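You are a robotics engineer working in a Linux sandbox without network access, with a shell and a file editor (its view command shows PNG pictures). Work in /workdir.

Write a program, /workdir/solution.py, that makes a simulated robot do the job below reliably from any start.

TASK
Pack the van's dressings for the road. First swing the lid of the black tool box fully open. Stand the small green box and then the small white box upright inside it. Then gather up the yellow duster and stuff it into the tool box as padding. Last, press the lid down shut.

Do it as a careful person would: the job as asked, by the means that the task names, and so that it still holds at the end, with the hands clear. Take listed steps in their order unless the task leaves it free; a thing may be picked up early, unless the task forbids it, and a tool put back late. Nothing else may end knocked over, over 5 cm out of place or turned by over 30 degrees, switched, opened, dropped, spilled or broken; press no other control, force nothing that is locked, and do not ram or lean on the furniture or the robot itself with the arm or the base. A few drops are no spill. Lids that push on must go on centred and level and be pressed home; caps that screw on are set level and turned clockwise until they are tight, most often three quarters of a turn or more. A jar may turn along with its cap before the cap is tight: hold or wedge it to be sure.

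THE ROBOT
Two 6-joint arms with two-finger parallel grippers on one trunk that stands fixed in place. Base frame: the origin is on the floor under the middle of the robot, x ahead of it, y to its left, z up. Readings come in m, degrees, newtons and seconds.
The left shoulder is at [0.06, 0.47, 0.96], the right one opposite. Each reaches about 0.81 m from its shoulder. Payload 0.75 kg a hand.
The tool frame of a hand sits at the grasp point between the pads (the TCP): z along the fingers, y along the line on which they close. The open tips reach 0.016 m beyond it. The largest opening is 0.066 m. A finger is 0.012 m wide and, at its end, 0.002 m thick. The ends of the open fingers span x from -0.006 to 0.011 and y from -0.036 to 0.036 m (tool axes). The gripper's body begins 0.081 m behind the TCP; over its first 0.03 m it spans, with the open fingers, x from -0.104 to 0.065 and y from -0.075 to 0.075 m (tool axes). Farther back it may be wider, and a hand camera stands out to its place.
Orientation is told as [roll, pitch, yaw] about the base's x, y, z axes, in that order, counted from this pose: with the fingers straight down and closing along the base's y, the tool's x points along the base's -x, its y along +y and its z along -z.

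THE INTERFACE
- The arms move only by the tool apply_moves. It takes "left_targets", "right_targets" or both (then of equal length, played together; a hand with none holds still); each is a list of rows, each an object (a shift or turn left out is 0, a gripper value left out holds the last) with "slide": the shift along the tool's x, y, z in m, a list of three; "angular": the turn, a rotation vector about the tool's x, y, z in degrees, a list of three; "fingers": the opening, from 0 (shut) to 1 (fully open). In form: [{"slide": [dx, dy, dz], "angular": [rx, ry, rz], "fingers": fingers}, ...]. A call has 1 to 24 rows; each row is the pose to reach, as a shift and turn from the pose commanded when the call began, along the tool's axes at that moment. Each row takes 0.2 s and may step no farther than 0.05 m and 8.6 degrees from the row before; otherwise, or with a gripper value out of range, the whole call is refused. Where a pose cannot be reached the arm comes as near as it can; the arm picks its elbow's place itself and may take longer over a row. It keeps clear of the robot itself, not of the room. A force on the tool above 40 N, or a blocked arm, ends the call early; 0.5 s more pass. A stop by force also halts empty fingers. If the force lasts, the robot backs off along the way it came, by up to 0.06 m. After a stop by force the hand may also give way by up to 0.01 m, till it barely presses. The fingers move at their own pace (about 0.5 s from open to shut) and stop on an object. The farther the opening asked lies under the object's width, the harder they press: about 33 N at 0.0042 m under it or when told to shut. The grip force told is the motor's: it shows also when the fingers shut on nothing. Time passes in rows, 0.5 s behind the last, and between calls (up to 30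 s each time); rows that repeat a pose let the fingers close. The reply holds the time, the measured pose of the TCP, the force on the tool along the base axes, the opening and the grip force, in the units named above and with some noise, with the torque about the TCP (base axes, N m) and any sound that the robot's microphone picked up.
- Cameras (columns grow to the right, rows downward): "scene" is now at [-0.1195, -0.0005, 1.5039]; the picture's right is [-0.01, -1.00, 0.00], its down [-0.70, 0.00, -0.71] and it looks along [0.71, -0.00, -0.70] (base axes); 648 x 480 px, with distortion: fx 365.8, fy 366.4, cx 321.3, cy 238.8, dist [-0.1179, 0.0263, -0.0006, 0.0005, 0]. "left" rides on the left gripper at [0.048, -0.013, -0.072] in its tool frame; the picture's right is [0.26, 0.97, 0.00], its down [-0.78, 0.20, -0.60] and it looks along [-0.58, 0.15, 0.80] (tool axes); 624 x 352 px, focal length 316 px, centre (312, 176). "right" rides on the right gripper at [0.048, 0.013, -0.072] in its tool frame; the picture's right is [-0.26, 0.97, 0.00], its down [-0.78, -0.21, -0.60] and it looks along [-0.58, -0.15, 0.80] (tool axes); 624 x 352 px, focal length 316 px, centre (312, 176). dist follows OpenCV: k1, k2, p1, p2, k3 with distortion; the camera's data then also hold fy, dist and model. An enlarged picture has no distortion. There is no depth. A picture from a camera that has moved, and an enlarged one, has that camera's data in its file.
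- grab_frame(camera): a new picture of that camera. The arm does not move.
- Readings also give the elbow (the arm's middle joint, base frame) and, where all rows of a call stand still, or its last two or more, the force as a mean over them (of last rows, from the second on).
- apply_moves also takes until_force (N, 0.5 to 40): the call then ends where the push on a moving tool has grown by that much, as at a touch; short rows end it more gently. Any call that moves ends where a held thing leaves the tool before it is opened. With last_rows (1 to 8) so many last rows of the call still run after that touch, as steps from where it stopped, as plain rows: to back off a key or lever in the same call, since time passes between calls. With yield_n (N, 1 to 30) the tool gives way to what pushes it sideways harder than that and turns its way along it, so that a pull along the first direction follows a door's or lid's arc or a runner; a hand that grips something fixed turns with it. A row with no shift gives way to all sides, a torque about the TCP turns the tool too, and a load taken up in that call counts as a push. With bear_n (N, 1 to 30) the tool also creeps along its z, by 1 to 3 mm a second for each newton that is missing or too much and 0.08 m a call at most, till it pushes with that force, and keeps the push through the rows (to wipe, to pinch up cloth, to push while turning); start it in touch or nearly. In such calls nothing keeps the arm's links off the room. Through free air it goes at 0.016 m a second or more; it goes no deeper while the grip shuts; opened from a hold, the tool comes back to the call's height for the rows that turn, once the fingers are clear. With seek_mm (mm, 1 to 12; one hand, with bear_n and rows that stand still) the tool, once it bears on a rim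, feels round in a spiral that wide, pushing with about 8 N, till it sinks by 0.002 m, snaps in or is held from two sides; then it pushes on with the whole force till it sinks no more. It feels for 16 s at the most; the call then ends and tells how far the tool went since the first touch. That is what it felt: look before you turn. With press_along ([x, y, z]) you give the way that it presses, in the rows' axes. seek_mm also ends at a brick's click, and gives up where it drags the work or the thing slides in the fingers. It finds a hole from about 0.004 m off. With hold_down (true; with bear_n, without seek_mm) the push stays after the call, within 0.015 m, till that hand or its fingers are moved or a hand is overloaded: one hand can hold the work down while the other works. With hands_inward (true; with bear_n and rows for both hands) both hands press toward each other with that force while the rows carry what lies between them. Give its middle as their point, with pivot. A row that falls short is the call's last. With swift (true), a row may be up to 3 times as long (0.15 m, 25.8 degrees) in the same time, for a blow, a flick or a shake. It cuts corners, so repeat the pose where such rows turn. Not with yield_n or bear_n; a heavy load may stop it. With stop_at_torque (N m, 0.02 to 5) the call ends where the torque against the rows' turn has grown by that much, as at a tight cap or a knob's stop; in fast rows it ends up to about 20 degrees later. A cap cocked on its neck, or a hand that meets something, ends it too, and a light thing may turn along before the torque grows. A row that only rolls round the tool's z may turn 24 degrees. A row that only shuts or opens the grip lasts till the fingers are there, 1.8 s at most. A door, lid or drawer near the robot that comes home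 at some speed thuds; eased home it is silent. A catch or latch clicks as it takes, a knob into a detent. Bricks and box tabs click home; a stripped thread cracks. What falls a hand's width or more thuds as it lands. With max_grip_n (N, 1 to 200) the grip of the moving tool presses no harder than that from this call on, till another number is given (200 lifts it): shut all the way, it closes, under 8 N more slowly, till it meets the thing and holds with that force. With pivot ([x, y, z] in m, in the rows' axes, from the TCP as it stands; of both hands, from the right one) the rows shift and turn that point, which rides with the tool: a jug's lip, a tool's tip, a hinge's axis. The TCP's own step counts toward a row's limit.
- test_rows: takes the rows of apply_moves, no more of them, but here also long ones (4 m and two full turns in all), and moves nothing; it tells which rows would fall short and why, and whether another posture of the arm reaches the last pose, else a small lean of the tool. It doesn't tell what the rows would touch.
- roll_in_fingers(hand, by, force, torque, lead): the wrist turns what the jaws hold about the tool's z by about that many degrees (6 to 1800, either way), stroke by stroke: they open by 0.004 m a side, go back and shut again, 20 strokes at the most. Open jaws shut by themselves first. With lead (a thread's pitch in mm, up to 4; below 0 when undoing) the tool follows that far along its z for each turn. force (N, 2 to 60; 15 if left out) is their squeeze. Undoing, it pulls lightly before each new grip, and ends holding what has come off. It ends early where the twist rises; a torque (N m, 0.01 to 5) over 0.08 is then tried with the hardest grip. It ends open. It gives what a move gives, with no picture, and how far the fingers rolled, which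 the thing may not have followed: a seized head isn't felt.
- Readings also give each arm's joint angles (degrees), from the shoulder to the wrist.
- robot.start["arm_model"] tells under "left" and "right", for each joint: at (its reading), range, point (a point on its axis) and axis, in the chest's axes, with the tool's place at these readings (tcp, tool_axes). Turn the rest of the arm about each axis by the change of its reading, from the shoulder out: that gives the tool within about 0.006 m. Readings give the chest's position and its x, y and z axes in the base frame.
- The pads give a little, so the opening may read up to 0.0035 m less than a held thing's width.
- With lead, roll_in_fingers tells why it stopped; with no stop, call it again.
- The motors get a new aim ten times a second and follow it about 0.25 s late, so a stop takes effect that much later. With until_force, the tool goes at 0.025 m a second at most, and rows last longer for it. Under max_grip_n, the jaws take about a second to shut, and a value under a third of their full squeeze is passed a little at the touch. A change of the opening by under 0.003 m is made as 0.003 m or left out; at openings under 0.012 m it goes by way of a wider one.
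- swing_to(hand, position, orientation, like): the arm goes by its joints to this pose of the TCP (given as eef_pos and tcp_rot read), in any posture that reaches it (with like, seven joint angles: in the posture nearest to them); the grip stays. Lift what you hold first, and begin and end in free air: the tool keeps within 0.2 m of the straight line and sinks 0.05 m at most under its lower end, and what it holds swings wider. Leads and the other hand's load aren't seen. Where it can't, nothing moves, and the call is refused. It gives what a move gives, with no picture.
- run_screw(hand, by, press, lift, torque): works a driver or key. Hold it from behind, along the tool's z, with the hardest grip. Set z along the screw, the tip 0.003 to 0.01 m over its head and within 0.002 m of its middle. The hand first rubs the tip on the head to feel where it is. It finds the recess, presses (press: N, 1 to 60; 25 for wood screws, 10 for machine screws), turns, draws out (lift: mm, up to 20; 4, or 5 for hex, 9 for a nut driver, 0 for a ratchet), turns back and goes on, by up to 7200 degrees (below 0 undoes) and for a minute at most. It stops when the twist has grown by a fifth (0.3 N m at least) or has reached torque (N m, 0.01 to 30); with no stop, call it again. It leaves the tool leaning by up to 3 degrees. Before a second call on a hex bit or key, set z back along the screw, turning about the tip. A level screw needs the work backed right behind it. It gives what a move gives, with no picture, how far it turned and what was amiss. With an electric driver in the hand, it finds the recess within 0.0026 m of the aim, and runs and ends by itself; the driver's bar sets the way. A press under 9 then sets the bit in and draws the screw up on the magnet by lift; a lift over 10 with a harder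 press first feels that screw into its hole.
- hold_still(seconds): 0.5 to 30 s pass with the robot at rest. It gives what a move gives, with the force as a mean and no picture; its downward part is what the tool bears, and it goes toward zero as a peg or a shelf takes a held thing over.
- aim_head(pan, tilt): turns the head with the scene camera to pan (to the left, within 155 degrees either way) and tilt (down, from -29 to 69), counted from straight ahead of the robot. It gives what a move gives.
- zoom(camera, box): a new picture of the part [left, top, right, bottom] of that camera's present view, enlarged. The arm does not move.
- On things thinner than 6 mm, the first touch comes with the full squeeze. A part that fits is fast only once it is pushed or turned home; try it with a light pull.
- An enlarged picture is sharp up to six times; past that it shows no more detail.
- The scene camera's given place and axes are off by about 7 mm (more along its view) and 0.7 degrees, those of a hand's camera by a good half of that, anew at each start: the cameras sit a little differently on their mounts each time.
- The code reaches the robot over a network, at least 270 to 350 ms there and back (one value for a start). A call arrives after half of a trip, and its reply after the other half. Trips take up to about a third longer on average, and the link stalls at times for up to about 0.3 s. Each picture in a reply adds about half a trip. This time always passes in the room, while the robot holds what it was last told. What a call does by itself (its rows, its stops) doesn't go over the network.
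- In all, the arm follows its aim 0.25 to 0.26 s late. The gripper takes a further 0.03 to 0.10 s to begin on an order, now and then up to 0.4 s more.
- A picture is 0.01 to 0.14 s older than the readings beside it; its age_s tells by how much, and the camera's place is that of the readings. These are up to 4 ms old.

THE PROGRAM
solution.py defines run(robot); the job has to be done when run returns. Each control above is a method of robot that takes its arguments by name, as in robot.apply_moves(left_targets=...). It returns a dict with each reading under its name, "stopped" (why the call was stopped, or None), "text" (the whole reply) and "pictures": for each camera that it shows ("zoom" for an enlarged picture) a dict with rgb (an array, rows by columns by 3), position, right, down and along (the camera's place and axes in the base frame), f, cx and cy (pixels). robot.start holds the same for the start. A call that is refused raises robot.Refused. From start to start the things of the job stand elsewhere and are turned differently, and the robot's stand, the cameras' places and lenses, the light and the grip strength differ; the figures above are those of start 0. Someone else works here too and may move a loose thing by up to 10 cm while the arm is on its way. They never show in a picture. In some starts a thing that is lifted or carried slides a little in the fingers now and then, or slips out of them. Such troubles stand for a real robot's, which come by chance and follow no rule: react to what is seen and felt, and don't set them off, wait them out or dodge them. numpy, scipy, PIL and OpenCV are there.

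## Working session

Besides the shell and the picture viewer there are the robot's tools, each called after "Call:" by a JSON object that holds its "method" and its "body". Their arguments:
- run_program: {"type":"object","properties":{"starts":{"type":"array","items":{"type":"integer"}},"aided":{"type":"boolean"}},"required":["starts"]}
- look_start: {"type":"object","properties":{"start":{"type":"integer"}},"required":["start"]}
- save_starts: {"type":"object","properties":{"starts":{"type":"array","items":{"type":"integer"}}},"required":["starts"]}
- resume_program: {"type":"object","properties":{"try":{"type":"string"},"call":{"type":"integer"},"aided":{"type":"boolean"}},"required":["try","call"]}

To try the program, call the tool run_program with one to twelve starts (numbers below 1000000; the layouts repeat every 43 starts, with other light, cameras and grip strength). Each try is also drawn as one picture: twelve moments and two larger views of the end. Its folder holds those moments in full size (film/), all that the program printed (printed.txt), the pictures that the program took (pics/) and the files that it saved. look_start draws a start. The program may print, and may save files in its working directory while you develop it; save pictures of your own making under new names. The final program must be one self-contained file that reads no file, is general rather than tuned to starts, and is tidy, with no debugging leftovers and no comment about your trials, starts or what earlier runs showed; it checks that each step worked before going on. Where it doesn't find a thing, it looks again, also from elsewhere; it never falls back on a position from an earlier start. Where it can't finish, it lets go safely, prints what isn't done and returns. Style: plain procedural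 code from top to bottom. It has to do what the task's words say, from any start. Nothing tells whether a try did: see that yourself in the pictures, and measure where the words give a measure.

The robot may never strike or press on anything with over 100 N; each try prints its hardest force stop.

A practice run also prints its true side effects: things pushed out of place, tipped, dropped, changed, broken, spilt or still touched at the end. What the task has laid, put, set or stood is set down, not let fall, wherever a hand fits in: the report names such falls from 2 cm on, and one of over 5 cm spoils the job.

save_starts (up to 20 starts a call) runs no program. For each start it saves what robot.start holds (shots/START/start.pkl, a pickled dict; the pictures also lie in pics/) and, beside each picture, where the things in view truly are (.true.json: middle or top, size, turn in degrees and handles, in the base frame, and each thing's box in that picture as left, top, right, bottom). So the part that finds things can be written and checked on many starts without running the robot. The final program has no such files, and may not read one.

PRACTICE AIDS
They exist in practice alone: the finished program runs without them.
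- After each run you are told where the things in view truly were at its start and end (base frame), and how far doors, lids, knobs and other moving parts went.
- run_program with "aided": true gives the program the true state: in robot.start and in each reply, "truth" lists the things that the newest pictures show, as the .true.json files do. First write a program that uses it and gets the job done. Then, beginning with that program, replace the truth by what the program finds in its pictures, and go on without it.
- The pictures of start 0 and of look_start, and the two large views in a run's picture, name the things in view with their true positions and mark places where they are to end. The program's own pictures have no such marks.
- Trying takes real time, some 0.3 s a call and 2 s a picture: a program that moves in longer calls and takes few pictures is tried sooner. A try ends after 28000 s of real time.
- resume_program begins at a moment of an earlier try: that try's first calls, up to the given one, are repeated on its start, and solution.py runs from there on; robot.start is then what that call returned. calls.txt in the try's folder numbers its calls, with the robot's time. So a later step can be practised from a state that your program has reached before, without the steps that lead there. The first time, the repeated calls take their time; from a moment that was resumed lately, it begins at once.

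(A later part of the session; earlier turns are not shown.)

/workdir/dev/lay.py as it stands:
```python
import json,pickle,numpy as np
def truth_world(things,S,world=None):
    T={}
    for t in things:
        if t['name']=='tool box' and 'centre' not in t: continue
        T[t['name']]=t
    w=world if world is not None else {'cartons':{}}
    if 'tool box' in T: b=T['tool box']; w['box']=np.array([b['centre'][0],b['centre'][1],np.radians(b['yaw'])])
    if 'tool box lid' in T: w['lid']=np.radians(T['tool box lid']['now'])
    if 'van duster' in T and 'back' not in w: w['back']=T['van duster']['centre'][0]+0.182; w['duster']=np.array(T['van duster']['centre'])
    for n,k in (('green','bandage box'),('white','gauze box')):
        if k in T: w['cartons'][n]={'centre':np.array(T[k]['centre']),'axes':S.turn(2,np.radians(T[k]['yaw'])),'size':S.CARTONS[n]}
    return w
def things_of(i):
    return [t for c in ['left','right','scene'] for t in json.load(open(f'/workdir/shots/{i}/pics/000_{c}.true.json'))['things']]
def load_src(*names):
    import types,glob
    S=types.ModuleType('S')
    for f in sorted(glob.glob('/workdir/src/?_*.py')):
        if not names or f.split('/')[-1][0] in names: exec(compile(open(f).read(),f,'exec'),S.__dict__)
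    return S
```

```bash
cd /workdir; python3 dev/showlog.py runs/010_start19
```

```text
1 sw l 0.9 [300 471 1158] e [0 0 0] F [3 0 6] g66.0/0 lid68.0 G[380 -278 912]-121/0 W[278 -309 920]27/0 box[350 60 941]-90/0
2 sw r 2.0 [300 -470 1158] e [0 0 0] F [2 0 4] g66.0/0
3 aim_head 
4 grab_frame scene
5 aim_head 
6 grab_frame scene
7 ap r 7.9 [300 -470 1158] e [0 0 0] F [2 0 6] g0.0/25
8 ap r 13.7 [369 -125 1126] e [0 -38 -24] F [0 2 7] g0.0/25
9 ap r 15.3 [368 -87 1149] e [-1 -1 -2] F [1 0 6] g0.0/26
10 ap r 20.7 [461 -87 1168] e [0 -1 0] F [-12 -13 -8] g0.0/26 lid105.0 box[349 60 942]-90/0
11 ap r 24.2 [368 -87 1146] e [-1 -1 -4] F [10 15 4] g0.0/25
12 ap r 25.8 [367 -87 1146] e [-1 -1 -4] F [8 12 2] g66.0/0
13 ap r 29.6 [351 -326 1005] e [-1 -1 -3] F [13 7 1] g66.0/0
14 grab_frame right
15 ap r 32.6 [375 -285 974] e [0 0 -1] F [-12 -8 -2] g66.0/0
16 grab_frame right
17 ap r 34.9 [378 -279 928] e [-2 -1 -1] F [4 1 8] g66.0/0
18 grab_frame right
19 ap r 38.4 [377 -277 927] e [-2 1 -4] F [2 2 5] g39.3/9 G[378 -276 913]-120/0
20 ap r 40.5 [377 -277 987] e [-3 1 -4] F [-1 0 -11] g39.3/9 G[378 -276 973]-120/0
21 grab_frame right
22 ap r 46.7 [71 -3 979] e [1 -2 -2] F [-1 -19 -6] g39.3/9 G[69 3 968]-89/2
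23 ap r 47.8 [71 -3 978] e [2 -2 -2] F [0 -18 -6] g39.3/9 G[69 4 968]-89/2
24 ap r 49.0 [69 -1 980] e [-1 -1 -1] F [0 -9 -1] g39.3/9 G[67 5 969]-89/2
25 ap r 51.1 [69 -1 909] e [0 -1 -1] F [1 3 6] g39.3/9 G[66 6 899]-89/2
26 ap r 53.9 [68 0 875] e [-2 0 25] F [0 -6 -2] g39.3/9 G[63 7 865]-89/0 stopped in row 10 (right hand): the force on the tool changed by as much as was asked; the commanded pose now lies on the row's line, as far along as the tool got
27 sw r 55.0 [68 0 875] e [0 0 0] F [0 0 -2] g39.3/9
28 aim_head 
29 grab_frame scene
30 ap r 58.5 [68 0 875] e [0 0 0] F [0 1 -2] g60.1/0
31 ap r 61.1 [71 -2 976] e [1 -1 -5] F [-1 -1 -10] g60.1/0
32 grab_frame right
33 ap r 67.4 [295 -310 1096] e .. F [0 0 -9] g60.1/0
34 ap r 70.0 [300 -469 1156] e [-1 1 -1] F [1 1 -10] g60.1/0
35 aim_head 
36 grab_frame scene
37 ap l 77.5 [423 402 940] e [0 2 -1] F [1 1 7] g66.0/0
38 grab_frame left
39 ap l 79.6 [423 400 904] e [1 0 -1] F [2 1 7] g66.0/0
40 ap l 82.1 [423 401 898] e [1 0 -8] F [0 1 9] g66.0/0 G[63 6 865]-89/0
41 ap l 85.4 [424 400 897] e [1 0 -9] F [1 1 11] g0.0/26
42 sw l 86.5 [424 400 897] e [0 0 1] F [1 -1 5] g0.0/25
43 grab_frame left
44 grab_frame scene
45 ap l 89.9 [422 400 978] e [0 0 -4] F [0 0 -10] g0.0/25 G[63 7 865]-89/0
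46 grab_frame scene
47 ap l 95.5 [370 401 1127] e [-2 1 -5] F [14 1 6] g0.0/25
48 grab_frame scene
49 ap l 99.8 [370 370 1251] e [-2 0 -1] F [-11 0 -15] g0.0/25
50 grab_frame scene
51 ap l 106.1 [352 167 1242] e [4 57 1] F [-12 10 -13] g0.0/26
52 ap l 108.8 [348 111 1239] e [0 0 -1] F [-16 13 -19] g0.0/25
53 grab_frame scene
54 ap l 113.9 [347 111 1097] e [-2 0 -3] F [14 -12 6] g0.0/25
55 grab_frame scene
56 ap l 117.2 [348 111 969] e [-1 1 -1] F [2 0 7] g0.0/26
57 grab_frame scene
58 ap l 120.2 [348 112 969] e [-1 1 -1] F [-2 3 -2] g49.5/0
59 ap l 124.5 [347 110 1140] e [-1 0 -1] F [-14 15 -15] g49.5/0
60 grab_frame left
61 ap l 129.4 [300 471 1154] e [0 0 -3] F [13 -2 8] g49.5/0
62 grab_frame scene
63 ap r 134.9 [473 -134 1190] e [-1 2 0] F [-15 -18 -17] g60.1/0
64 ap r 136.7 [506 -135 1149] e [1 0 -2] F [2 3 8] g60.1/0
65 ap r 142.1 [510 -138 1143] e [3 -3 -8] F [-12 -17 -7] g5.0/7 G[64 7 865]-89/0 box[350 61 942]-90/0
66 ap r 146.7 [484 -140 1149] e [4 -5 -8] F [19 16 9] g5.0/6 lid95.0 G[63 7 865]-89/0
67 ap r 150.7 [457 -140 1152] e [4 -5 -7] F [14 15 6] g5.0/6 lid84.6 G[63 6 865]-89/0 box[349 62 942]-90/0
68 ap r 154.4 [428 -139 1150] e [2 -3 -7] F [11 10 1] g4.6/5 lid74.0 box[347 67 942]-90/0
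69 ap r 157.8 [403 -140 1143] e [3 -5 -7] F [10 13 1] g4.6/5 lid63.7
70 ap r 160.9 [376 -140 1132] e [1 -5 -6] F [7 10 -1] g4.6/5 lid53.2 G[64 7 865]-89/0 box[346 67 942]-91/0
71 ap r 162.3 [375 -138 1133] e [-1 -3 -5] F [3 11 -1] g40.3/0 lid52.5 G[63 7 865]-89/0
72 ap r 164.6 [326 -136 1140] e [0 0 -7] F [6 16 -1] g40.6/0 lid47.3
73 hold_still 
74 ap r 172.4 [326 -139 1140] e [-1 -3 -6] F [3 8 -2] g8.3/3 lid48.1 box[346 68 942]-91/0
75 ap r 177.5 [283 -14 1117] e [1 -2 0] F [-13 -24 -17] g0.0/19 lid105.0 box[292 154 942]-108/0
76 grab_frame scene
77 ap r 182.6 [284 -13 1071] e [1 -1 -6] F [11 24 10] g0.0/19
78 ap r 184.0 [284 -13 1066] e [1 0 -6] F [11 24 10] g0.0/19
79 ap r 185.5 [284 -14 1061] e [1 -2 -6] F [10 19 7] g0.0/18
80 ap r 187.0 [284 -13 1057] e [1 -1 -5] F [10 23 9] g0.0/19
81 ap r 188.4 [284 -13 1051] e [1 -1 -6] F [10 23 10] g0.0/19
82 ap r 189.9 [284 -13 1046] e [1 0 -6] F [11 23 8] g0.0/18
83 ap r 191.3 [284 -13 1042] e [1 -1 -6] F [10 23 8] g0.0/19
84 ap r 192.7 [284 -13 1036] e [1 -1 -5] F [11 23 8] g0.0/19
85 ap r 194.2 [283 -14 1031] e [1 -1 -6] F [11 22 7] g0.0/18
86 ap r 198.2 [283 -13 1137] e [0 -1 0] F [-11 -26 -18] g0.0/18
87 ap r 204.2 [299 -470 1154] e [-1 0 -3] F [11 0 10] g0.0/18
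88 ap r 205.2 [299 -470 1154] e [-1 -1 -3] F [12 1 8] g0.0/18
89 grab_frame scene
```

```bash
cd /workdir; ls; ls src dev runs; wc -l src/*.py dev/*.py; cat src/a_head.py src/b_geom.py
```

```text
dev
pics
runs
shots
solution.py
src
start0
dev:
a.jpg
base0.py
dbg.py
exp1.py
f1.py
kin0.py
lay.py
s1.jpg
s2.jpg
s3.jpg
sheet.py
showlog.py
summ.py
t1.py
t2.py
t3.py
t4.py
t5.py

runs:
002_start1
005_start2
005_start30
005_start6
006_start30
006_start6
007_start16
008_start19
009_start30
010_start19

src:
a_head.py
b_geom.py
c_path.py
d_move.py
   39 src/a_head.py
  199 src/b_geom.py
   72 src/c_path.py
  126 src/d_move.py
   56 dev/base0.py
   34 dev/dbg.py
   96 dev/exp1.py
   30 dev/f1.py
   16 dev/kin0.py
   21 dev/lay.py
   12 dev/sheet.py
   28 dev/showlog.py
    9 dev/summ.py
   18 dev/t1.py
   19 dev/t2.py
   14 dev/t3.py
   11 dev/t4.py
   13 dev/t5.py
  813 total
"""Pack the van's dressings: open the tool box, stand two cartons in it, add the duster, shut it.

Lengths are in metres and angles in radians. A pose is a pair (position, axes) in the base frame.
The tool box's own frame has x along its length and y towards its hinge. A point of the lid is
given as (along the hinge, out from the hinge, up from the lid's rim).
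"""
import itertools

import cv2
import numpy as np
from scipy import ndimage
from scipy.spatial.transform import Rotation

rad = np.radians
UP = np.array([0.0, 0.0, 1.0])
FINGERS_DOWN = np.diag([-1.0, 1.0, -1.0])

TABLE_Z = 0.88
TABLE_DEPTH = 0.365
BOX_HALF = np.array([0.197, 0.1])
BOX_HEIGHT = 0.123
BOX_FLOOR = 0.004
HINGE = np.array([0.0, 0.106, 0.124])
LID_REACH = 0.207
LID_DEPTH = 0.05
LID_OPEN = rad(105)
CARTONS = {"green": np.array([0.066, 0.04, 0.065]), "white": np.array([0.066, 0.04, 0.08])}

SHOULDER = {"left": np.array([0.06, 0.47, 0.96]), "right": np.array([0.06, -0.47, 0.96])}
UPPER_ARM = np.array([0.06, 0.0, 0.3])
FOREARM = 0.3
HAND = 0.2
WIDEST = 0.066
JOINT_LOW = rad([-110, -60, 24, -150, 14, -166])
JOINT_HIGH = rad([110, 62, 152, 150, 118, 166])


class Failed(Exception):
    """A step that cannot be finished."""


# ---------------------------------------------------------------- geometry

def turn(axis, angle):
    """Rotation matrices about x (0), y (1) or z (2), for one angle or an array of them."""
    angle = np.asarray(angle, float)
    i, j = (axis + 1) % 3, (axis + 2) % 3
    m = np.zeros(angle.shape + (3, 3))
    m[..., axis, axis] = 1
    m[..., i, i] = m[..., j, j] = np.cos(angle)
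    m[..., j, i] = np.sin(angle)
    m[..., i, j] = -np.sin(angle)
    return m


def apply(axes, vectors):
    return (axes @ np.asarray(vectors, float)[..., None])[..., 0]


def grid(*values):
    """All combinations of the values, one flat array for each argument."""
    return [v.ravel() for v in np.meshgrid(*values, indexing="ij")]


def tool_axes(heading, tilt, roll=0.0):
    """Fingers tilted from straight down towards a heading, then rolled about their own line."""
    return turn(2, heading) @ turn(1, -np.asarray(tilt)) @ FINGERS_DOWN @ turn(2, roll)


def box_pose(box):
    return np.array([box[0], box[1], TABLE_Z]), turn(2, box[2])


def box_point(box, points):
    origin, axes = box_pose(box)
    return origin + apply(axes, points)


def in_box_frame(box, points):
    origin, axes = box_pose(box)
    return (points - origin) @ axes


def lid_pose(box, angle):
    """The hinge's middle and the lid's axes; the second axis runs from the hinge to the front."""
    return box_point(box, HINGE), turn(2, box[2]) @ turn(0, -np.asarray(angle)) @ turn(2, np.pi)


def lid_point(box, angle, points):
    origin, axes = lid_pose(box, angle)
    return origin + apply(axes, points)


# ---------------------------------------------------------------- the arms

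def link_poses(side, q):
    """Poses of upper arm, forearm, lower forearm, wrist and tool for rows of joint angles."""
    upper = turn(2, q[..., 0]) @ turn(1, q[..., 1])
    fore = upper @ turn(1, q[..., 2] - np.pi / 2)
    lower = fore @ turn(0, q[..., 3])
    wrist = lower @ turn(1, q[..., 4])
    tool = wrist @ turn(0, q[..., 5]) @ turn(1, np.pi / 2)
    elbow = SHOULDER[side] + upper @ UPPER_ARM
    centre = elbow + FOREARM * fore[..., 0]
    shoulder = np.broadcast_to(SHOULDER[side], elbow.shape)
    return [(shoulder, upper), (elbow, fore), (centre, lower), (centre, wrist),
            (centre + HAND * tool[..., 2], tool)]


def tool_pose(side, q):
    return link_poses(side, np.asarray(q))[-1]


def joints_for(side, position, axes):
    """Elbow-up joint angles for tool poses; out of reach, the elbow comes out beyond its limit."""
    arm = position - HAND * axes[..., 2] - SHOULDER[side]
    out, up = np.hypot(arm[..., 0], arm[..., 1]), arm[..., 2]
    length = np.linalg.norm(UPPER_ARM)
    span = np.minimum(np.hypot(out, up), length + FOREARM)
    rise = np.arctan2(up, out) + np.arccos(
        np.clip((length ** 2 + span ** 2 - FOREARM ** 2) / (2 * length * span), -1, 1))
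    slope = np.arctan2(up - length * np.sin(rise), out - length * np.cos(rise))
    waist = np.arctan2(arm[..., 1], arm[..., 0])
    shoulder = np.arctan2(UPPER_ARM[2], UPPER_ARM[0]) - rise
    m = np.swapaxes(turn(2, waist) @ turn(1, -slope), -1, -2) @ axes @ turn(1, -np.pi / 2)
    return np.stack([waist, shoulder, np.pi / 2 - shoulder - slope,
                     np.arctan2(m[..., 1, 0], -m[..., 2, 0]), np.arccos(np.clip(m[..., 0, 0], -1, 1)),
                     np.arctan2(m[..., 0, 1], m[..., 0, 2])], -1)


def within_limits(q):
    bracket_on_forearm = (np.abs(q[..., 5]) > rad(105)) & (q[..., 4] > rad(100))
    return np.all((q > JOINT_LOW) & (q < JOINT_HIGH), -1) & ~bracket_on_forearm


def finger_balls(opening):
    """Balls (x, y, z, radius) in the tool frame that cover both fingers."""
    slices = [(0.002, 0.001, 0.012, 0.004), (0.005, 0.003, 0.002, 0.005), (0.008, 0.006, -0.011, 0.007),
              (0.011, 0.011, -0.026, 0.009), (0.015, 0.019, -0.046, 0.012), (0.012, 0.02, -0.067, 0.012)]
    return np.array([(0.001 + a * x, b * (opening / 2 + y), z, r)
                     for x, y, z, r in slices for a in (-1, 1) for b in (-1, 1)])


LINK_BALLS = [
    np.array([(0, 0, z, 0.026) for z in (0.14, 0.18, 0.22)]
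             + [(x, y, 0.29, 0.034) for x in (0.0, 0.045) for y in (-0.022, 0.022)]),
    np.array([(x, y, 0, 0.029) for x in (0.02, 0.055) for y in (-0.022, 0.022)]
             + [(x, 0, 0, 0.024) for x in (0.09, 0.115, 0.14, 0.165, 0.19)]),
    np.array([(x, y, 0, 0.026) for x in (-0.078, -0.052, -0.026, 0.0) for y in (-0.016, 0.016)]),
    np.array([(x, y, 0, 0.024) for x in (0.025, 0.05) for y in (-0.014, 0.014)]),
    np.array([(x * (0.021 - 0.18 * abs(y)), y, -0.092, 0.013)
              for x in (-1, 1) for y in (-0.064, -0.043, -0.021, 0.0, 0.021, 0.043, 0.064)]
             + [(0.054, -0.014, -0.08, 0.014), (0.054, 0.014, -0.08, 0.014), (-0.012, 0, -0.12, 0.028),
                (-0.058, 0, -0.132, 0.016), (-0.092, 0, -0.122, 0.03)])]


def arm_balls(side, q, opening, load=None):
    """Centres and radii of the balls that cover the arm, then the fingers, then any load."""
    poses = link_poses(side, q)
    parts = list(zip(poses, LINK_BALLS))
    if opening is not None:
        parts.append((poses[-1], finger_balls(opening)))
    if load is not None:
        parts.append((poses[-1], load))
    centres = [p[..., None, :] + balls[:, :3] @ np.swapaxes(axes, -1, -2) for (p, axes), balls in parts]
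    return np.concatenate(centres, -2), np.concatenate([balls[:, 3] for _, balls in parts])


# ---------------------------------------------------------------- obstacles

def block(pose, low, high):
    """A cuboid as (centre, axes, half size), from two opposite corners in a frame."""
    low, high = np.array(low, float), np.array(high, float)
    return pose[0] + pose[1] @ (low + high) / 2, pose[1], np.abs(high - low) / 2


def room_blocks(world):
    """The pegboard with what hangs on it, and the robot's own trunk."""
    base = (np.zeros(3), np.eye(3))
    back = world["back"]
    return [block(base, (back - 0.022, -2, TABLE_Z + 0.21), (2, 2, 3)),
            block(base, (back - 0.04, -2, TABLE_Z + 0.4), (2, 2, 3)),
            block(base, (back + 0.01, -2, 0), (2, 2, 3)),
            block(base, (-1, -0.15, 0), (-0.03, 0.15, 3))]


def tub_blocks(box):
    pose = box_pose(box)
    x, y = BOX_HALF
    return ([block(pose, (s * (x - 0.008), -y, 0), (s * x, y, BOX_HEIGHT)) for s in (-1, 1)]
            + [block(pose, (-x, s * (y - 0.008), 0), (x, s * (y + 0.003), BOX_HEIGHT)) for s in (-1, 1)])


def lid_blocks(box, angle):
    """The lid's shell, its two latch plates and its carrying handle."""
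    pose = lid_pose(box, angle)
    x = BOX_HALF[0]
    return ([block(pose, (-x, 0.003, 0), (x, LID_REACH, LID_DEPTH)),
             block(pose, (-0.07, 0.095, LID_DEPTH), (0.07, 0.117, LID_DEPTH + 0.033))]
            + [block(pose, (s * 0.09, LID_REACH, -0.013), (s * 0.135, LID_REACH + 0.005, 0.025)) for s in (-1, 1)])


def carton_block(carton):
    return carton["centre"], carton["axes"], carton["size"] / 2


def obstacles(world, without=()):
    blocks = room_blocks(world) + tub_blocks(world["box"])
    if "lid" not in without:
        blocks += lid_blocks(world["box"], world["lid"])
    return blocks + [carton_block(c) for name, c in world["cartons"].items() if name not in without]


def distance_to(blocks, centres, radii):
    """The least gap between any ball and any block, for each row of balls."""
    centres = centres.astype(np.float32)
    gaps = np.full(centres.shape[:-1], 9, np.float32)
    for middle, axes, half in blocks:
        d = np.abs((centres - np.float32(middle)) @ np.float32(axes)) - np.float32(half)
        deepest = np.maximum(np.maximum(d[..., 0], d[..., 1]), d[..., 2])
        np.maximum(d, 0, out=d)
        np.minimum(gaps, np.sqrt(np.einsum("...i,...i", d, d)) + np.minimum(deepest, 0), out=gaps)
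    return (gaps - radii).min(-1)


def clearance(side, q, blocks, opening, load=None, floor=TABLE_Z):
    """Free room round the arm for rows of joint angles; -1 where the joints are out of range."""
    q = np.atleast_2d(q)
    room = np.full(len(q), -1.0)
    good = np.flatnonzero(within_limits(q))
    for i in range(0, len(good), 500):
        rows = good[i:i + 500]
        centres, radii = arm_balls(side, q[rows], opening, load)
        hand = slice(len(LINK_BALLS[0]) + len(LINK_BALLS[1]), None)
        own_base = np.linalg.norm(centres[:, hand] - SHOULDER[side], axis=-1) - radii[hand] - 0.1
        room[rows] = np.min([distance_to(blocks, centres, radii), own_base.min(-1),
                             (centres[..., 2] - radii).min(-1) - floor], 0)
    return room
```

```bash
cd /workdir; cat src/c_path.py src/d_move.py; cat dev/dbg.py dev/showlog.py dev/lay.py dev/sheet.py; ls runs/010_start19/pics runs/010_start19
```

```text
# ---------------------------------------------------------------- paths

LEVER = np.array([0.5, 0.5, 0.35, 0.15, 0.2, 0.15])


def stride(a, b):
    """About how far the hand travels between two sets of joint angles."""
    return np.linalg.norm((a - b) * LEVER, axis=-1)


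def between(a, b, step):
    return np.linspace(a, b, int(np.ceil(stride(a, b) / step)) + 1)[1:]


def grow_trees(start, goal, free, rng, tries):
    """Join two postures by growing a random tree from each; None if they do not meet."""
    trees = [[[start]], [[goal]]]
    for i in range(tries):
        target = start + rng.uniform() * (goal - start) + rng.normal(size=6) * rad([18, 22, 22, 35, 28, 35])
        target = np.clip(target, JOINT_LOW + 0.02, JOINT_HIGH - 0.02)
        ends = {}
        for k in (i % 2, 1 - i % 2):
            branch = trees[k][np.argmin(stride(np.array([b[-1] for b in trees[k]]), target))]
            steps = between(branch[-1], target, 0.012)
            passed = int(np.cumprod(free(steps)).sum())
            if passed == 0:
                break
            trees[k] += [branch + [steps[n]] for n in range(passed - 1, -1, -6)]
            ends[k] = branch + [steps[passed - 1]]
            target = steps[passed - 1]
            if len(ends) == 2 and passed == len(steps):
                return ends[0] + ends[1][-2::-1]
    return None


def shorten(path, free, rng):
    for _ in range(40):
        dense = np.vstack([path[:1]] + [between(a, b, 0.02) for a, b in zip(path, path[1:])])
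        i, j = np.sort(rng.choice(len(dense), 2, replace=False))
        if free(between(dense[i], dense[j], 0.012)).all():
            path = list(dense[:i + 1]) + list(dense[j:])
    return path


def plan_path(start, goal, room, least=0.005):
    """Postures from start to goal with as wide a berth as can be found, or None."""
    rng = np.random.default_rng(0)
    at_start, at_goal = room(np.array([start, goal])) - 0.003
    for margin in (0.04, 0.028, 0.019, 0.012, 0.005):
        if margin < least:
            break

        def free(q):
            need = np.minimum(at_start + 0.15 * stride(q, start), at_goal + 0.15 * stride(q, goal))
            return room(q) >= np.minimum(need, margin)

        if stride(start, goal) < 0.005 or free(between(start, goal, 0.012)).all():
            return [start, goal]
        path = grow_trees(start, goal, free, rng, 250)
        if path is not None:
            return shorten(path, free, rng)
    return None


def straight(side, a, b, step=0.008):
    """Postures that carry the tool along a straight line from pose a to pose b."""
    spin = Rotation.from_matrix(a[1].T @ b[1]).as_rotvec()
    count = int(np.ceil(max(np.linalg.norm(b[0] - a[0]) / step, np.linalg.norm(spin) / rad(3), 1)))
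    t = np.linspace(0, 1, count + 1)[:, None]
    return joints_for(side, a[0] + t * (b[0] - a[0]), a[1] @ Rotation.from_rotvec(t * spin).as_matrix())


# ---------------------------------------------------------------- moving

def call(job, control, **arguments):
    reply = getattr(job["robot"], control)(**arguments)
    if "t" in reply:
        job["reply"] = reply
    return reply


def reading_signs(side):
    return np.array([1, 1, 1, 1, 1, 1] if side == "right" else [-1, 1, 1, -1, 1, -1])


def joints_now(job, side):
    return rad(np.delete(job["reply"][side + "_joint angles"], 2)) * reading_signs(side)


def pose_now(job, side):
    return tool_pose(side, joints_now(job, side))


def grip_width(job, side):
    return job["reply"][side + "_grip_width"]


def lead(side, q, slack):
    """How far a command has to run ahead of each joint, against friction and the arm's weight."""
    reach = np.linalg.norm((tool_pose(side, q)[0] - SHOULDER[side])[:2])
    return rad(slack * [0.2, 0.4 + reach, 0.55, 0.1, 0.3, 0.1] - [0, 2.5 * reach, 0, 0, 0, 0])


def take_over(job, side):
    """Command the posture that the arm is in, so that later rows count from a known pose."""
    arm = job[side]
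    q = joints_now(job, side)
    arm.update(q=q, slack=np.zeros(6), trim=np.zeros(6), sent=q + lead(side, q, np.zeros(6)))
    position, axes = tool_pose(side, arm["sent"])
    try:
        call(job, "swing_to", hand=side, position=position.tolist(),
             orientation=Rotation.from_matrix(axes @ FINGERS_DOWN).as_euler("xyz", degrees=True).tolist(),
             like=list(job["reply"][side + "_joint angles"]))
    except job["robot"].Refused:
        arm["sent"] = q


def rows_to(job, side, commands):
    origin, axes = tool_pose(side, job[side]["sent"])
    positions, turns = tool_pose(side, commands)
    spins = Rotation.from_matrix(axes.T @ turns).as_rotvec(degrees=True)
    return [{"slide": slide.tolist(), "angular": spin.tolist(), "fingers": job[side]["opening"] / WIDEST}
            for slide, spin in zip((positions - origin) @ axes, spins)]


def send(job, side, commands, **options):
    """Play joint commands as rows. False if the arm was stopped or fell short."""
    arm = job[side]
    rows = []
    for command in commands:
        last = rows[-1] if rows else arm["sent"]
        (p0, a0), (p1, a1) = tool_pose(side, last), tool_pose(side, command)
        parts = max(np.linalg.norm(p1 - p0) / 0.045, Rotation.from_matrix(a0.T @ a1).magnitude() / rad(7.8), 1)
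        rows += list(np.linspace(last, command, int(np.ceil(parts)) + 1)[1:])
    for i in range(0, len(rows), 24):
        batch = np.array(rows[i:i + 24])
        reply = call(job, "apply_moves", **{side + "_targets": rows_to(job, side, batch)}, **options)
        arm["sent"] = batch[-1]
        if reply["stopped"] or "out of reach" in reply["text"]:
            take_over(job, side)
            return False
    return True


def follow(job, side, path, pace=0.03, **options):
    """Move through the postures, about `pace` for each row."""
    arm = job[side]
    path = np.vstack([arm["q"], path])
    along = np.concatenate([[0], np.cumsum(stride(path[1:], path[:-1]))])
    marks = np.linspace(0, along[-1], int(along[-1] / pace) + 2)[1:]
    commands = []
    for q in np.stack([np.interp(marks, along, joint) for joint in path.T], -1):
        arm["slack"] = np.clip(arm["slack"] + (q - arm["q"]) / rad(0.4), -1, 1)
        arm["trim"] = arm["trim"] * np.exp(-stride(q, arm["q"]) / 0.2)
        arm["q"] = q
        commands.append(q + lead(side, q, arm["slack"]) + arm["trim"])
    return send(job, side, commands + commands[-1:], **options)


def settle(job, side, within=0.003):
    """Take out what is left between the wanted and the measured posture."""
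    arm = job[side]
    for _ in range(3):
        if np.linalg.norm(pose_now(job, side)[0] - tool_pose(side, arm["q"])[0]) < within:
            break
        miss = arm["q"] - joints_now(job, side)
        way = np.sign(miss) * (np.abs(miss) * LEVER > 0.0012)
        arm["trim"] = arm["trim"] + np.clip(miss, -0.02, 0.02) * (way * arm["slack"] > 0.9)
        arm["slack"] = np.where(way != 0, way, arm["slack"])
        if not send(job, side, [arm["q"] + lead(side, arm["q"], arm["slack"]) + arm["trim"]] * 2):
            return False
    return True


def slide_to(job, side, pose, pace=0.015, **options):
    """Carry the tool straight to a pose, or as far along that line as the joints go."""
    path = straight(side, tool_pose(side, job[side]["q"]), pose)
    usable = np.all((path > JOINT_LOW - rad(6)) & (path < JOINT_HIGH + rad(4)), -1)
    usable[1:] &= stride(path[1:], path[:-1]) < 0.1
    count = int(np.cumprod(usable).sum())
    return count > 1 and follow(job, side, path[1:count], pace, **options) and count == len(path)


def set_fingers(job, side, opening, **options):
    job[side]["opening"] = opening
    return send(job, side, [job[side]["sent"]] * 2, **options)


def travel(job, side, goal, blocks=None, load=None, floor=TABLE_Z, pace=0.035):
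    """Go to a posture by a way that clears everything."""
    blocks = obstacles(job) if blocks is None else blocks
    opening = grip_width(job, side)
    path = plan_path(job[side]["q"], goal, lambda q: clearance(side, q, blocks, opening, load, floor))
    if path is None:
        raise Failed(f"the {side} arm has no clear way")
    return follow(job, side, np.array(path), pace)


# ---- development only
import pickle, time
_LOG = []
_call = call
def call(job, control, **arguments):
    r = _call(job, control, **arguments)
    d = {k: v for k, v in r.items() if k != 'pictures'}
    side = arguments.get('hand') or ('left' if 'left_targets' in arguments else 'right' if 'right_targets' in arguments else None)
    d.update(tag=control, side=side, args={k: v for k, v in arguments.items() if 'targets' not in k},
             want={s: job[s].get('q') for s in ('left', 'right')}, slack={s: job[s].get('slack') for s in ('left', 'right')},
             trim={s: job[s].get('trim') for s in ('left', 'right')}, note=list(_NOTES), cpu=time.process_time(),
             rows=len(arguments.get(f'{side}_targets', [])),
             world=pickle.loads(pickle.dumps({k: job.get(k) for k in ('box', 'lid', 'cartons', 'back')})))
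    _NOTES.clear()
    _LOG.append(d)
    pickle.dump(_LOG, open('log.pkl', 'wb'))
    if 'truth' in r: job['truth'] = r['truth']
    return r
_NOTES = []
def note(*a):
    _NOTES.append(' '.join(str(np.round(x, 3)) if isinstance(x, (float, np.ndarray, np.floating)) else str(x) for x in a))
def use_truth(job):
    T = {}
    for t in job.get('truth') or job['robot'].start['truth']:
        if t['name'] == 'tool box' and 'centre' not in t: continue
        T[t['name']] = t
    if 'tool box' in T: b = T['tool box']; job['box'] = np.array([b['centre'][0], b['centre'][1], rad(b['yaw'])])
    if 'tool box lid' in T: job['lid'] = rad(T['tool box lid']['now'])
    if 'van duster' in T and 'back' not in job: job['back'] = T['van duster']['centre'][0] + 0.182
    for n, k in (('green', 'bandage box'), ('white', 'gauze box')):
        if k in T: job['cartons'][n] = {'centre': np.array(T[k]['centre']), 'axes': turn(2, rad(T[k]['yaw'])), 'size': CARTONS[n]}
    return T
import pickle,sys,numpy as np
sys.path.insert(0,'/workdir/dev')
from lay import *
S=load_src('a','b')
L=pickle.load(open(sys.argv[1]+'/log.pkl','rb'))
a=int(sys.argv[2]) if len(sys.argv)>2 else 0; b=int(sys.argv[3]) if len(sys.argv)>3 else 10**6
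np.set_printoptions(precision=1,suppress=True,linewidth=200)
known=('eef_pos','tcp_rot','wrist_force','moment','grip_width','finger_force','joint angles','elbow','joints allow','chest','head pan','mean force')
last={}
def iv(v): return '['+' '.join('%d'%round(x) for x in v)+']'
for i,d in enumerate(L):
    ch=[]
    for t in d.get('truth',[]):
        n=t['name']
        if n=='tool box lid': v='%.1f'%t['now']
        elif n in('tool box','bandage box','gauze box') and 'centre' in t: v=iv(np.array(t['centre'])*1000)+'%d/%d'%(t['yaw'],t['tilt'])
        else: continue
        if last.get(n)!=v: ch.append({'tool box lid':'lid','tool box':'box','bandage box':'G','gauze box':'W'}[n]+v)
        last[n]=v
    if not a<=i+1<=b: continue
    for n in d['note']: print('   #',n)
    s=d['side']
    if 't' not in d or not s:
        print(i+1,d['tag'],d['args'].get('camera',''),*ch); continue
    q=np.radians(np.delete(d[s+'_joint angles'],2))*([1]*6 if s=='right' else [-1,1,1,-1,1,-1])
    e=(S.tool_pose(s,q)[0]-S.tool_pose(s,d['want'][s])[0])*1000
    extra=[l for l in d['text'].split('\n') if not l.startswith('t:') and not any(k in l for k in known)]
    print(i+1,d['tag'][:2],s[0],d['t'],iv(np.array(d[s+'_eef_pos'])*1000),'e',iv(e) if abs(e).max()<60 else '..','F',iv(d[s+'_wrist_force']),'g%.1f/%d'%(d[s+'_grip_width']*1000,d[s+'_finger_force']),*ch,*extra)
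import json,pickle,numpy as np
def truth_world(things,S,world=None):
    T={}
    for t in things:
        if t['name']=='tool box' and 'centre' not in t: continue
        T[t['name']]=t
    w=world if world is not None else {'cartons':{}}
    if 'tool box' in T: b=T['tool box']; w['box']=np.array([b['centre'][0],b['centre'][1],np.radians(b['yaw'])])
    if 'tool box lid' in T: w['lid']=np.radians(T['tool box lid']['now'])
    if 'van duster' in T and 'back' not in w: w['back']=T['van duster']['centre'][0]+0.182; w['duster']=np.array(T['van duster']['centre'])
    for n,k in (('green','bandage box'),('white','gauze box')):
        if k in T: w['cartons'][n]={'centre':np.array(T[k]['centre']),'axes':S.turn(2,np.radians(T[k]['yaw'])),'size':S.CARTONS[n]}
    return w
def things_of(i):
    return [t for c in ['left','right','scene'] for t in json.load(open(f'/workdir/shots/{i}/pics/000_{c}.true.json'))['things']]
def load_src(*names):
    import types,glob
    S=types.ModuleType('S')
    for f in sorted(glob.glob('/workdir/src/?_*.py')):
        if not names or f.split('/')[-1][0] in names: exec(compile(open(f).read(),f,'exec'),S.__dict__)
    return S
import sys,cv2,numpy as np
out=sys.argv[1];cols=int(sys.argv[2]);sc=float(sys.argv[3]);fs=sys.argv[4:]
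ims=[]
for f in fs:
    im=cv2.imread(f); im=cv2.resize(im,None,fx=sc,fy=sc,interpolation=cv2.INTER_AREA if sc<1 else cv2.INTER_CUBIC)
    cv2.putText(im,f[-30:],(3,12),0,0.4,(0,0,255),1)
    ims.append(im)
H=max(i.shape[0] for i in ims);W=max(i.shape[1] for i in ims)
rows=(len(ims)+cols-1)//cols
S=np.zeros((rows*H,cols*W,3),np.uint8)
for k,im in enumerate(ims): S[k//cols*H:k//cols*H+im.shape[0],k%cols*W:k%cols*W+im.shape[1]]=im
cv2.imwrite(out,S)
runs/010_start19:
calls.txt
film
film.png
log.pkl
pics
printed.txt
solution.py

runs/010_start19/pics:
000_left.json
000_left.png
000_right.json
000_right.png
000_scene.json
000_scene.png
004_scene.json
004_scene.png
006_scene.json
006_scene.png
017_right.json
017_right.png
020_right.json
020_right.png
022_right.json
022_right.png
026_right.json
026_right.png
036_scene.json
036_scene.png
039_right.json
039_right.png
044_scene.json
044_scene.png
047_left.json
047_left.png
053_left.json
053_left.png
054_scene.json
054_scene.png
056_scene.json
056_scene.png
059_scene.json
059_scene.png
061_scene.json
061_scene.png
065_scene.json
065_scene.png
067_scene.json
067_scene.png
069_scene.json
069_scene.png
073_left.json
073_left.png
075_scene.json
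075_scene.png
094_scene.json
094_scene.png
109_scene.json
109_scene.png
```

```bash
cd /workdir; cat dev/exp1.py dev/base0.py dev/kin0.py; R=runs/010_start19/pics; python dev/sheet.py dev/s1.jpg 3 0.8 $R/044_scene.png $R/047_left.png $R/053_left.png $R/054_scene.png $R/056_scene.png $R/059_scene.png; python dev/sheet.py dev/s2.jpg 3 0.8 $R/004_scene.png $R/036_scene.png $R/017_right.png $R/020_right.png $R/022_right.png $R/026_right.png
```

```text
def run(robot):
    job = {'robot': robot, 'reply': robot.start, 'left': {'opening': WIDEST}, 'right': {'opening': WIDEST}, 'cartons': {}}
    T = use_truth(job)
    for s in ('left', 'right'): take_over(job, s)
    home = {s: job[s]['q'] for s in ('left', 'right')}
    call(job, 'aim_head', pan=0, tilt=68); call(job, 'grab_frame', camera='scene')
    call(job, 'aim_head', pan=0, tilt=45); call(job, 'grab_frame', camera='scene')
    s = 'right'
    R = tool_axes(rad(25), rad(60)); z = R[:, 2]
    tip = lambda a: lid_point(job['box'], rad(a), [-.14, .15, .045]) - .016 * z
    set_fingers(job, s, 0.0)
    travel(job, s, joints_for(s, tip(45), R))
    slide_to(job, s, (tip(80), R), .008); slide_to(job, s, (tip(45), R))
    use_truth(job)
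    set_fingers(job, s, WIDEST)
    c = job['cartons']['green']; yaw = np.arctan2(c['axes'][1, 0], c['axes'][0, 0]) + np.pi
    R = tool_axes(yaw, rad(10)); p = c['centre'] + [0, 0, .018]
    travel(job, s, joints_for(s, p - R @ [-.04, 0, .085], R)); settle(job, s)
    call(job, 'grab_frame', camera=s)
    slide_to(job, s, (p - R[:, 2] * .045, R)); settle(job, s)
    call(job, 'grab_frame', camera=s)
    slide_to(job, s, (p, R)); settle(job, s)
    call(job, 'grab_frame', camera=s)
    set_fingers(job, s, 0.0, max_grip_n=12)
    slide_to(job, s, (p + .06 * UP, R))
    call(job, 'grab_frame', camera=s)
    R = tool_axes(rad(90), rad(10)); p = np.array([.07, 0, .83 + .05])
    load = np.array([[0, 0, .02, .045]])
    travel(job, s, joints_for(s, p + .1 * UP, R), obstacles(job, ['green']), load); settle(job, s)
    slide_to(job, s, (p + .03 * UP, R))
    slide_to(job, s, (p - .03 * UP, R), .005, until_force=6)
    call(job, 'aim_head', pan=0, tilt=62); call(job, 'grab_frame', camera='scene')
    set_fingers(job, s, .06)
    slide_to(job, s, (p + .1 * UP, R))
    call(job, 'grab_frame', camera=s)
    use_truth(job)
    travel(job, s, home[s])
    call(job, 'aim_head', pan=20, tilt=42); call(job, 'grab_frame', camera='scene')
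    s = 'left'
    d = np.array(T['van duster']['centre'])
    R = tool_axes(rad(-90), 0.0)
    travel(job, s, joints_for(s, d + .06 * UP, R)); settle(job, s)
    call(job, 'grab_frame', camera=s)
    slide_to(job, s, (d + .024 * UP, R)); settle(job, s)
    send(job, s, [job[s]['sent']] * 8, bear_n=5)
    job[s]['opening'] = 0.0
    send(job, s, [job[s]['sent']] * 8, bear_n=5)
    take_over(job, s)
    call(job, 'grab_frame', camera=s); call(job, 'grab_frame', camera='scene')
    slide_to(job, s, (d + .1 * UP, R))
    call(job, 'grab_frame', camera='scene')
    R = tool_axes(rad(-60), rad(40))
    slide_to(job, s, (d + [-.05, 0, .25], R))
    call(job, 'grab_frame', camera='scene')
    slide_to(job, s, (d + [-.05, -.03, .37], R))
    call(job, 'grab_frame', camera='scene')
    R = tool_axes(rad(-90), rad(40))
    p = box_point(job['box'], [-.05, 0, .36])
    slide_to(job, s, (p, R))
    call(job, 'grab_frame', camera='scene')
    slide_to(job, s, (p - .14 * UP, R))
    call(job, 'grab_frame', camera='scene')
    R = tool_axes(rad(-90), rad(20))
    slide_to(job, s, (p - .27 * UP, R))
    call(job, 'grab_frame', camera='scene')
    set_fingers(job, s, .05)
    slide_to(job, s, (p - .1 * UP, R))
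    call(job, 'grab_frame', camera=s)
    travel(job, s, home[s])
    call(job, 'grab_frame', camera='scene')
    s = 'right'
    use_truth(job)
    def pinch(a):
        o, A = lid_pose(job['box'], a)
        R = tool_axes(job['box'][2] + np.pi / 2, rad(40) + (LID_OPEN - a) * .8)
        return o + A @ [-.195, .155, .012], R
    p, R = pinch(LID_OPEN)
    travel(job, s, joints_for(s, p - .05 * R[:, 2], R)); settle(job, s)
    slide_to(job, s, (p, R)); settle(job, s)
    set_fingers(job, s, 0.0, max_grip_n=6)
    for a in (95, 85, 75, 65, 55):
        slide_to(job, s, pinch(rad(a)), .008)
    set_fingers(job, s, .04)
    p, R = pinch(rad(55))
    slide_to(job, s, (p - .05 * R[:, 2], R))
    call(job, 'hold_still', seconds=1)
    use_truth(job)
    set_fingers(job, s, 0.0)
    R = tool_axes(rad(55), rad(15)); p = lid_point(job['box'], 0.04, [-.08, .17, .05]) + .016 * UP
    travel(job, s, joints_for(s, p + .04 * UP, R)); settle(job, s)
    call(job, 'grab_frame', camera='scene')
    for k in range(0, 9):
        if not slide_to(job, s, (p - .005 * k * UP, R), .005): break
    slide_to(job, s, (p + .06 * UP, R))
    travel(job, s, home[s])
    call(job, 'grab_frame', camera='scene')
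import numpy as np, pickle, time, cv2
from scipy.spatial.transform import Rotation as Rot
DOWN=np.diag([-1.,1.,-1.])
def rot_of(rpy): return Rot.from_euler('xyz',rpy,degrees=True).as_matrix()@DOWN
def rpy_of(R): return Rot.from_matrix(R@DOWN).as_euler('xyz',degrees=True)
def rv(v): return Rot.from_rotvec(v).as_matrix()
def tool_rot(head,tilt,flip=False):
    """fingers point along heading `head` (deg), `tilt` deg off straight down"""
    R=Rot.from_euler('ZY',[head,-tilt],degrees=True).as_matrix()@DOWN
    return R@np.diag([-1.,-1,1]) if flip else R
S={}
LOG=[]
def note(tag,r,**kw):
    d={k:v for k,v in r.items() if k!='pictures'}
    d['tag']=tag; d.update(kw); d['cmd']={s:(S[s][0].copy(),S[s][1].copy()) for s in ('left','right')}
    LOG.append(d); S['last']=r if 't' in r else S.get('last')
    pickle.dump(LOG,open('log.pkl','wb'))
    return r
def init(robot):
    S['left']=(np.array([.3,.47,1.16]),DOWN.copy()); S['right']=(np.array([.3,-.47,1.16]),DOWN.copy()); S['last']=robot.start
def meas(side):
    r=S['last']; return np.array(r[side+'_eef_pos']),rot_of(r[side+'_tcp_rot'])
def path(robot,side,poses,fingers=None,step=0.03,astep=6,hold=0,**kw):
    p,R=S[side]; L=[]
    for p1,R1 in poses:
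        p1=np.array(p1,float)
        w=Rot.from_matrix(R.T@R1).as_rotvec()
        n=max(1,int(np.ceil(max(np.linalg.norm(p1-p)/step,np.degrees(np.linalg.norm(w))/astep))))
        L+=[(p+(p1-p)*k/n,R@rv(w*k/n)) for k in range(1,n+1)]
        p,R=p1,R1
    L+=[L[-1]]*hold
    for i in range(0,len(L),24):
        p0,R0=S[side]; rows=[]
        for p,R in L[i:i+24]:
            row={'slide':(R0.T@(p-p0)).tolist(),'angular':Rot.from_matrix(R0.T@R).as_rotvec(degrees=True).tolist()}
            if fingers is not None: row['fingers']=fingers
            rows.append(row)
        r=robot.apply_moves(**{side+'_targets':rows},**kw)
        S[side]=(p,R)
        note('move',r,side=side)
        if r['stopped']:
            S[side]=meas(side); break
    return r
def swing(robot,side,p,R,**kw):
    r=robot.swing_to(hand=side,position=list(map(float,p)),orientation=rpy_of(R).tolist(),**kw)
    S[side]=(np.array(p,float),R); return note('swing',r,side=side)
def proj(c,P):
    d=np.asarray(P,float)-c['position']; z=d@c['along']; x=d@c['right']/z; y=d@c['down']/z
    if 'dist' in c:
        k1,k2,p1,p2,k3=c['dist']; r2=x*x+y*y; g=1+k1*r2+k2*r2*r2+k3*r2**3
        x,y=x*g+2*p1*x*y+p2*(r2+2*x*x),y*g+p1*(r2+2*y*y)+2*p2*x*y
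    return np.stack([c['cx']+c['f']*x,c['cy']+c.get('fy',c['f'])*y],-1)
def grab(robot,cam):
    r=robot.grab_frame(camera=cam); note('grab '+cam,r); return r['pictures'][cam]
def zoom_at(robot,c,P,half):
    u,v=proj(c,P); r=robot.zoom(camera='scene',box=[int(u-half*1.35),int(v-half),int(u+half*1.35),int(v+half)]); note('zoom',r); return r['pictures']['zoom']
import numpy as np, json, cv2, pickle
from base0 import *
def Rx(a): return rv([a,0,0])
def Ry(a): return rv([0,a,0])
def Rz(a): return rv([0,0,a])
def frames(side,j):
    s=1 if side=='right' else -1
    q=np.radians([s*j[0],j[1],j[3],s*j[4],j[5],s*j[6]])
    sh=np.array([.06,-s*.47,.96])
    U=Rz(q[0])@Ry(q[1]); el=sh+U@[.06,0,.3]
    F=U@Ry(q[2]-np.pi/2); w=el+F@[.3,0,0]
    L=F@Rx(q[3]); H=L@Ry(q[4]); T=H@Rx(q[5])@np.array([[0,0,1],[0,1,0],[-1,0,0.]])
    return dict(U=(sh,U),F=(el,F),L=(w,L),H=(w,H),T=(w+0.1997*H[:,0],T))
def loadpic(f):
    c={k:(np.array(v) if isinstance(v,list) else v) for k,v in json.load(open(f[:-4]+'.json')).items()}
    c['rgb']=cv2.imread(f)[:,:,::-1].copy(); return c
```

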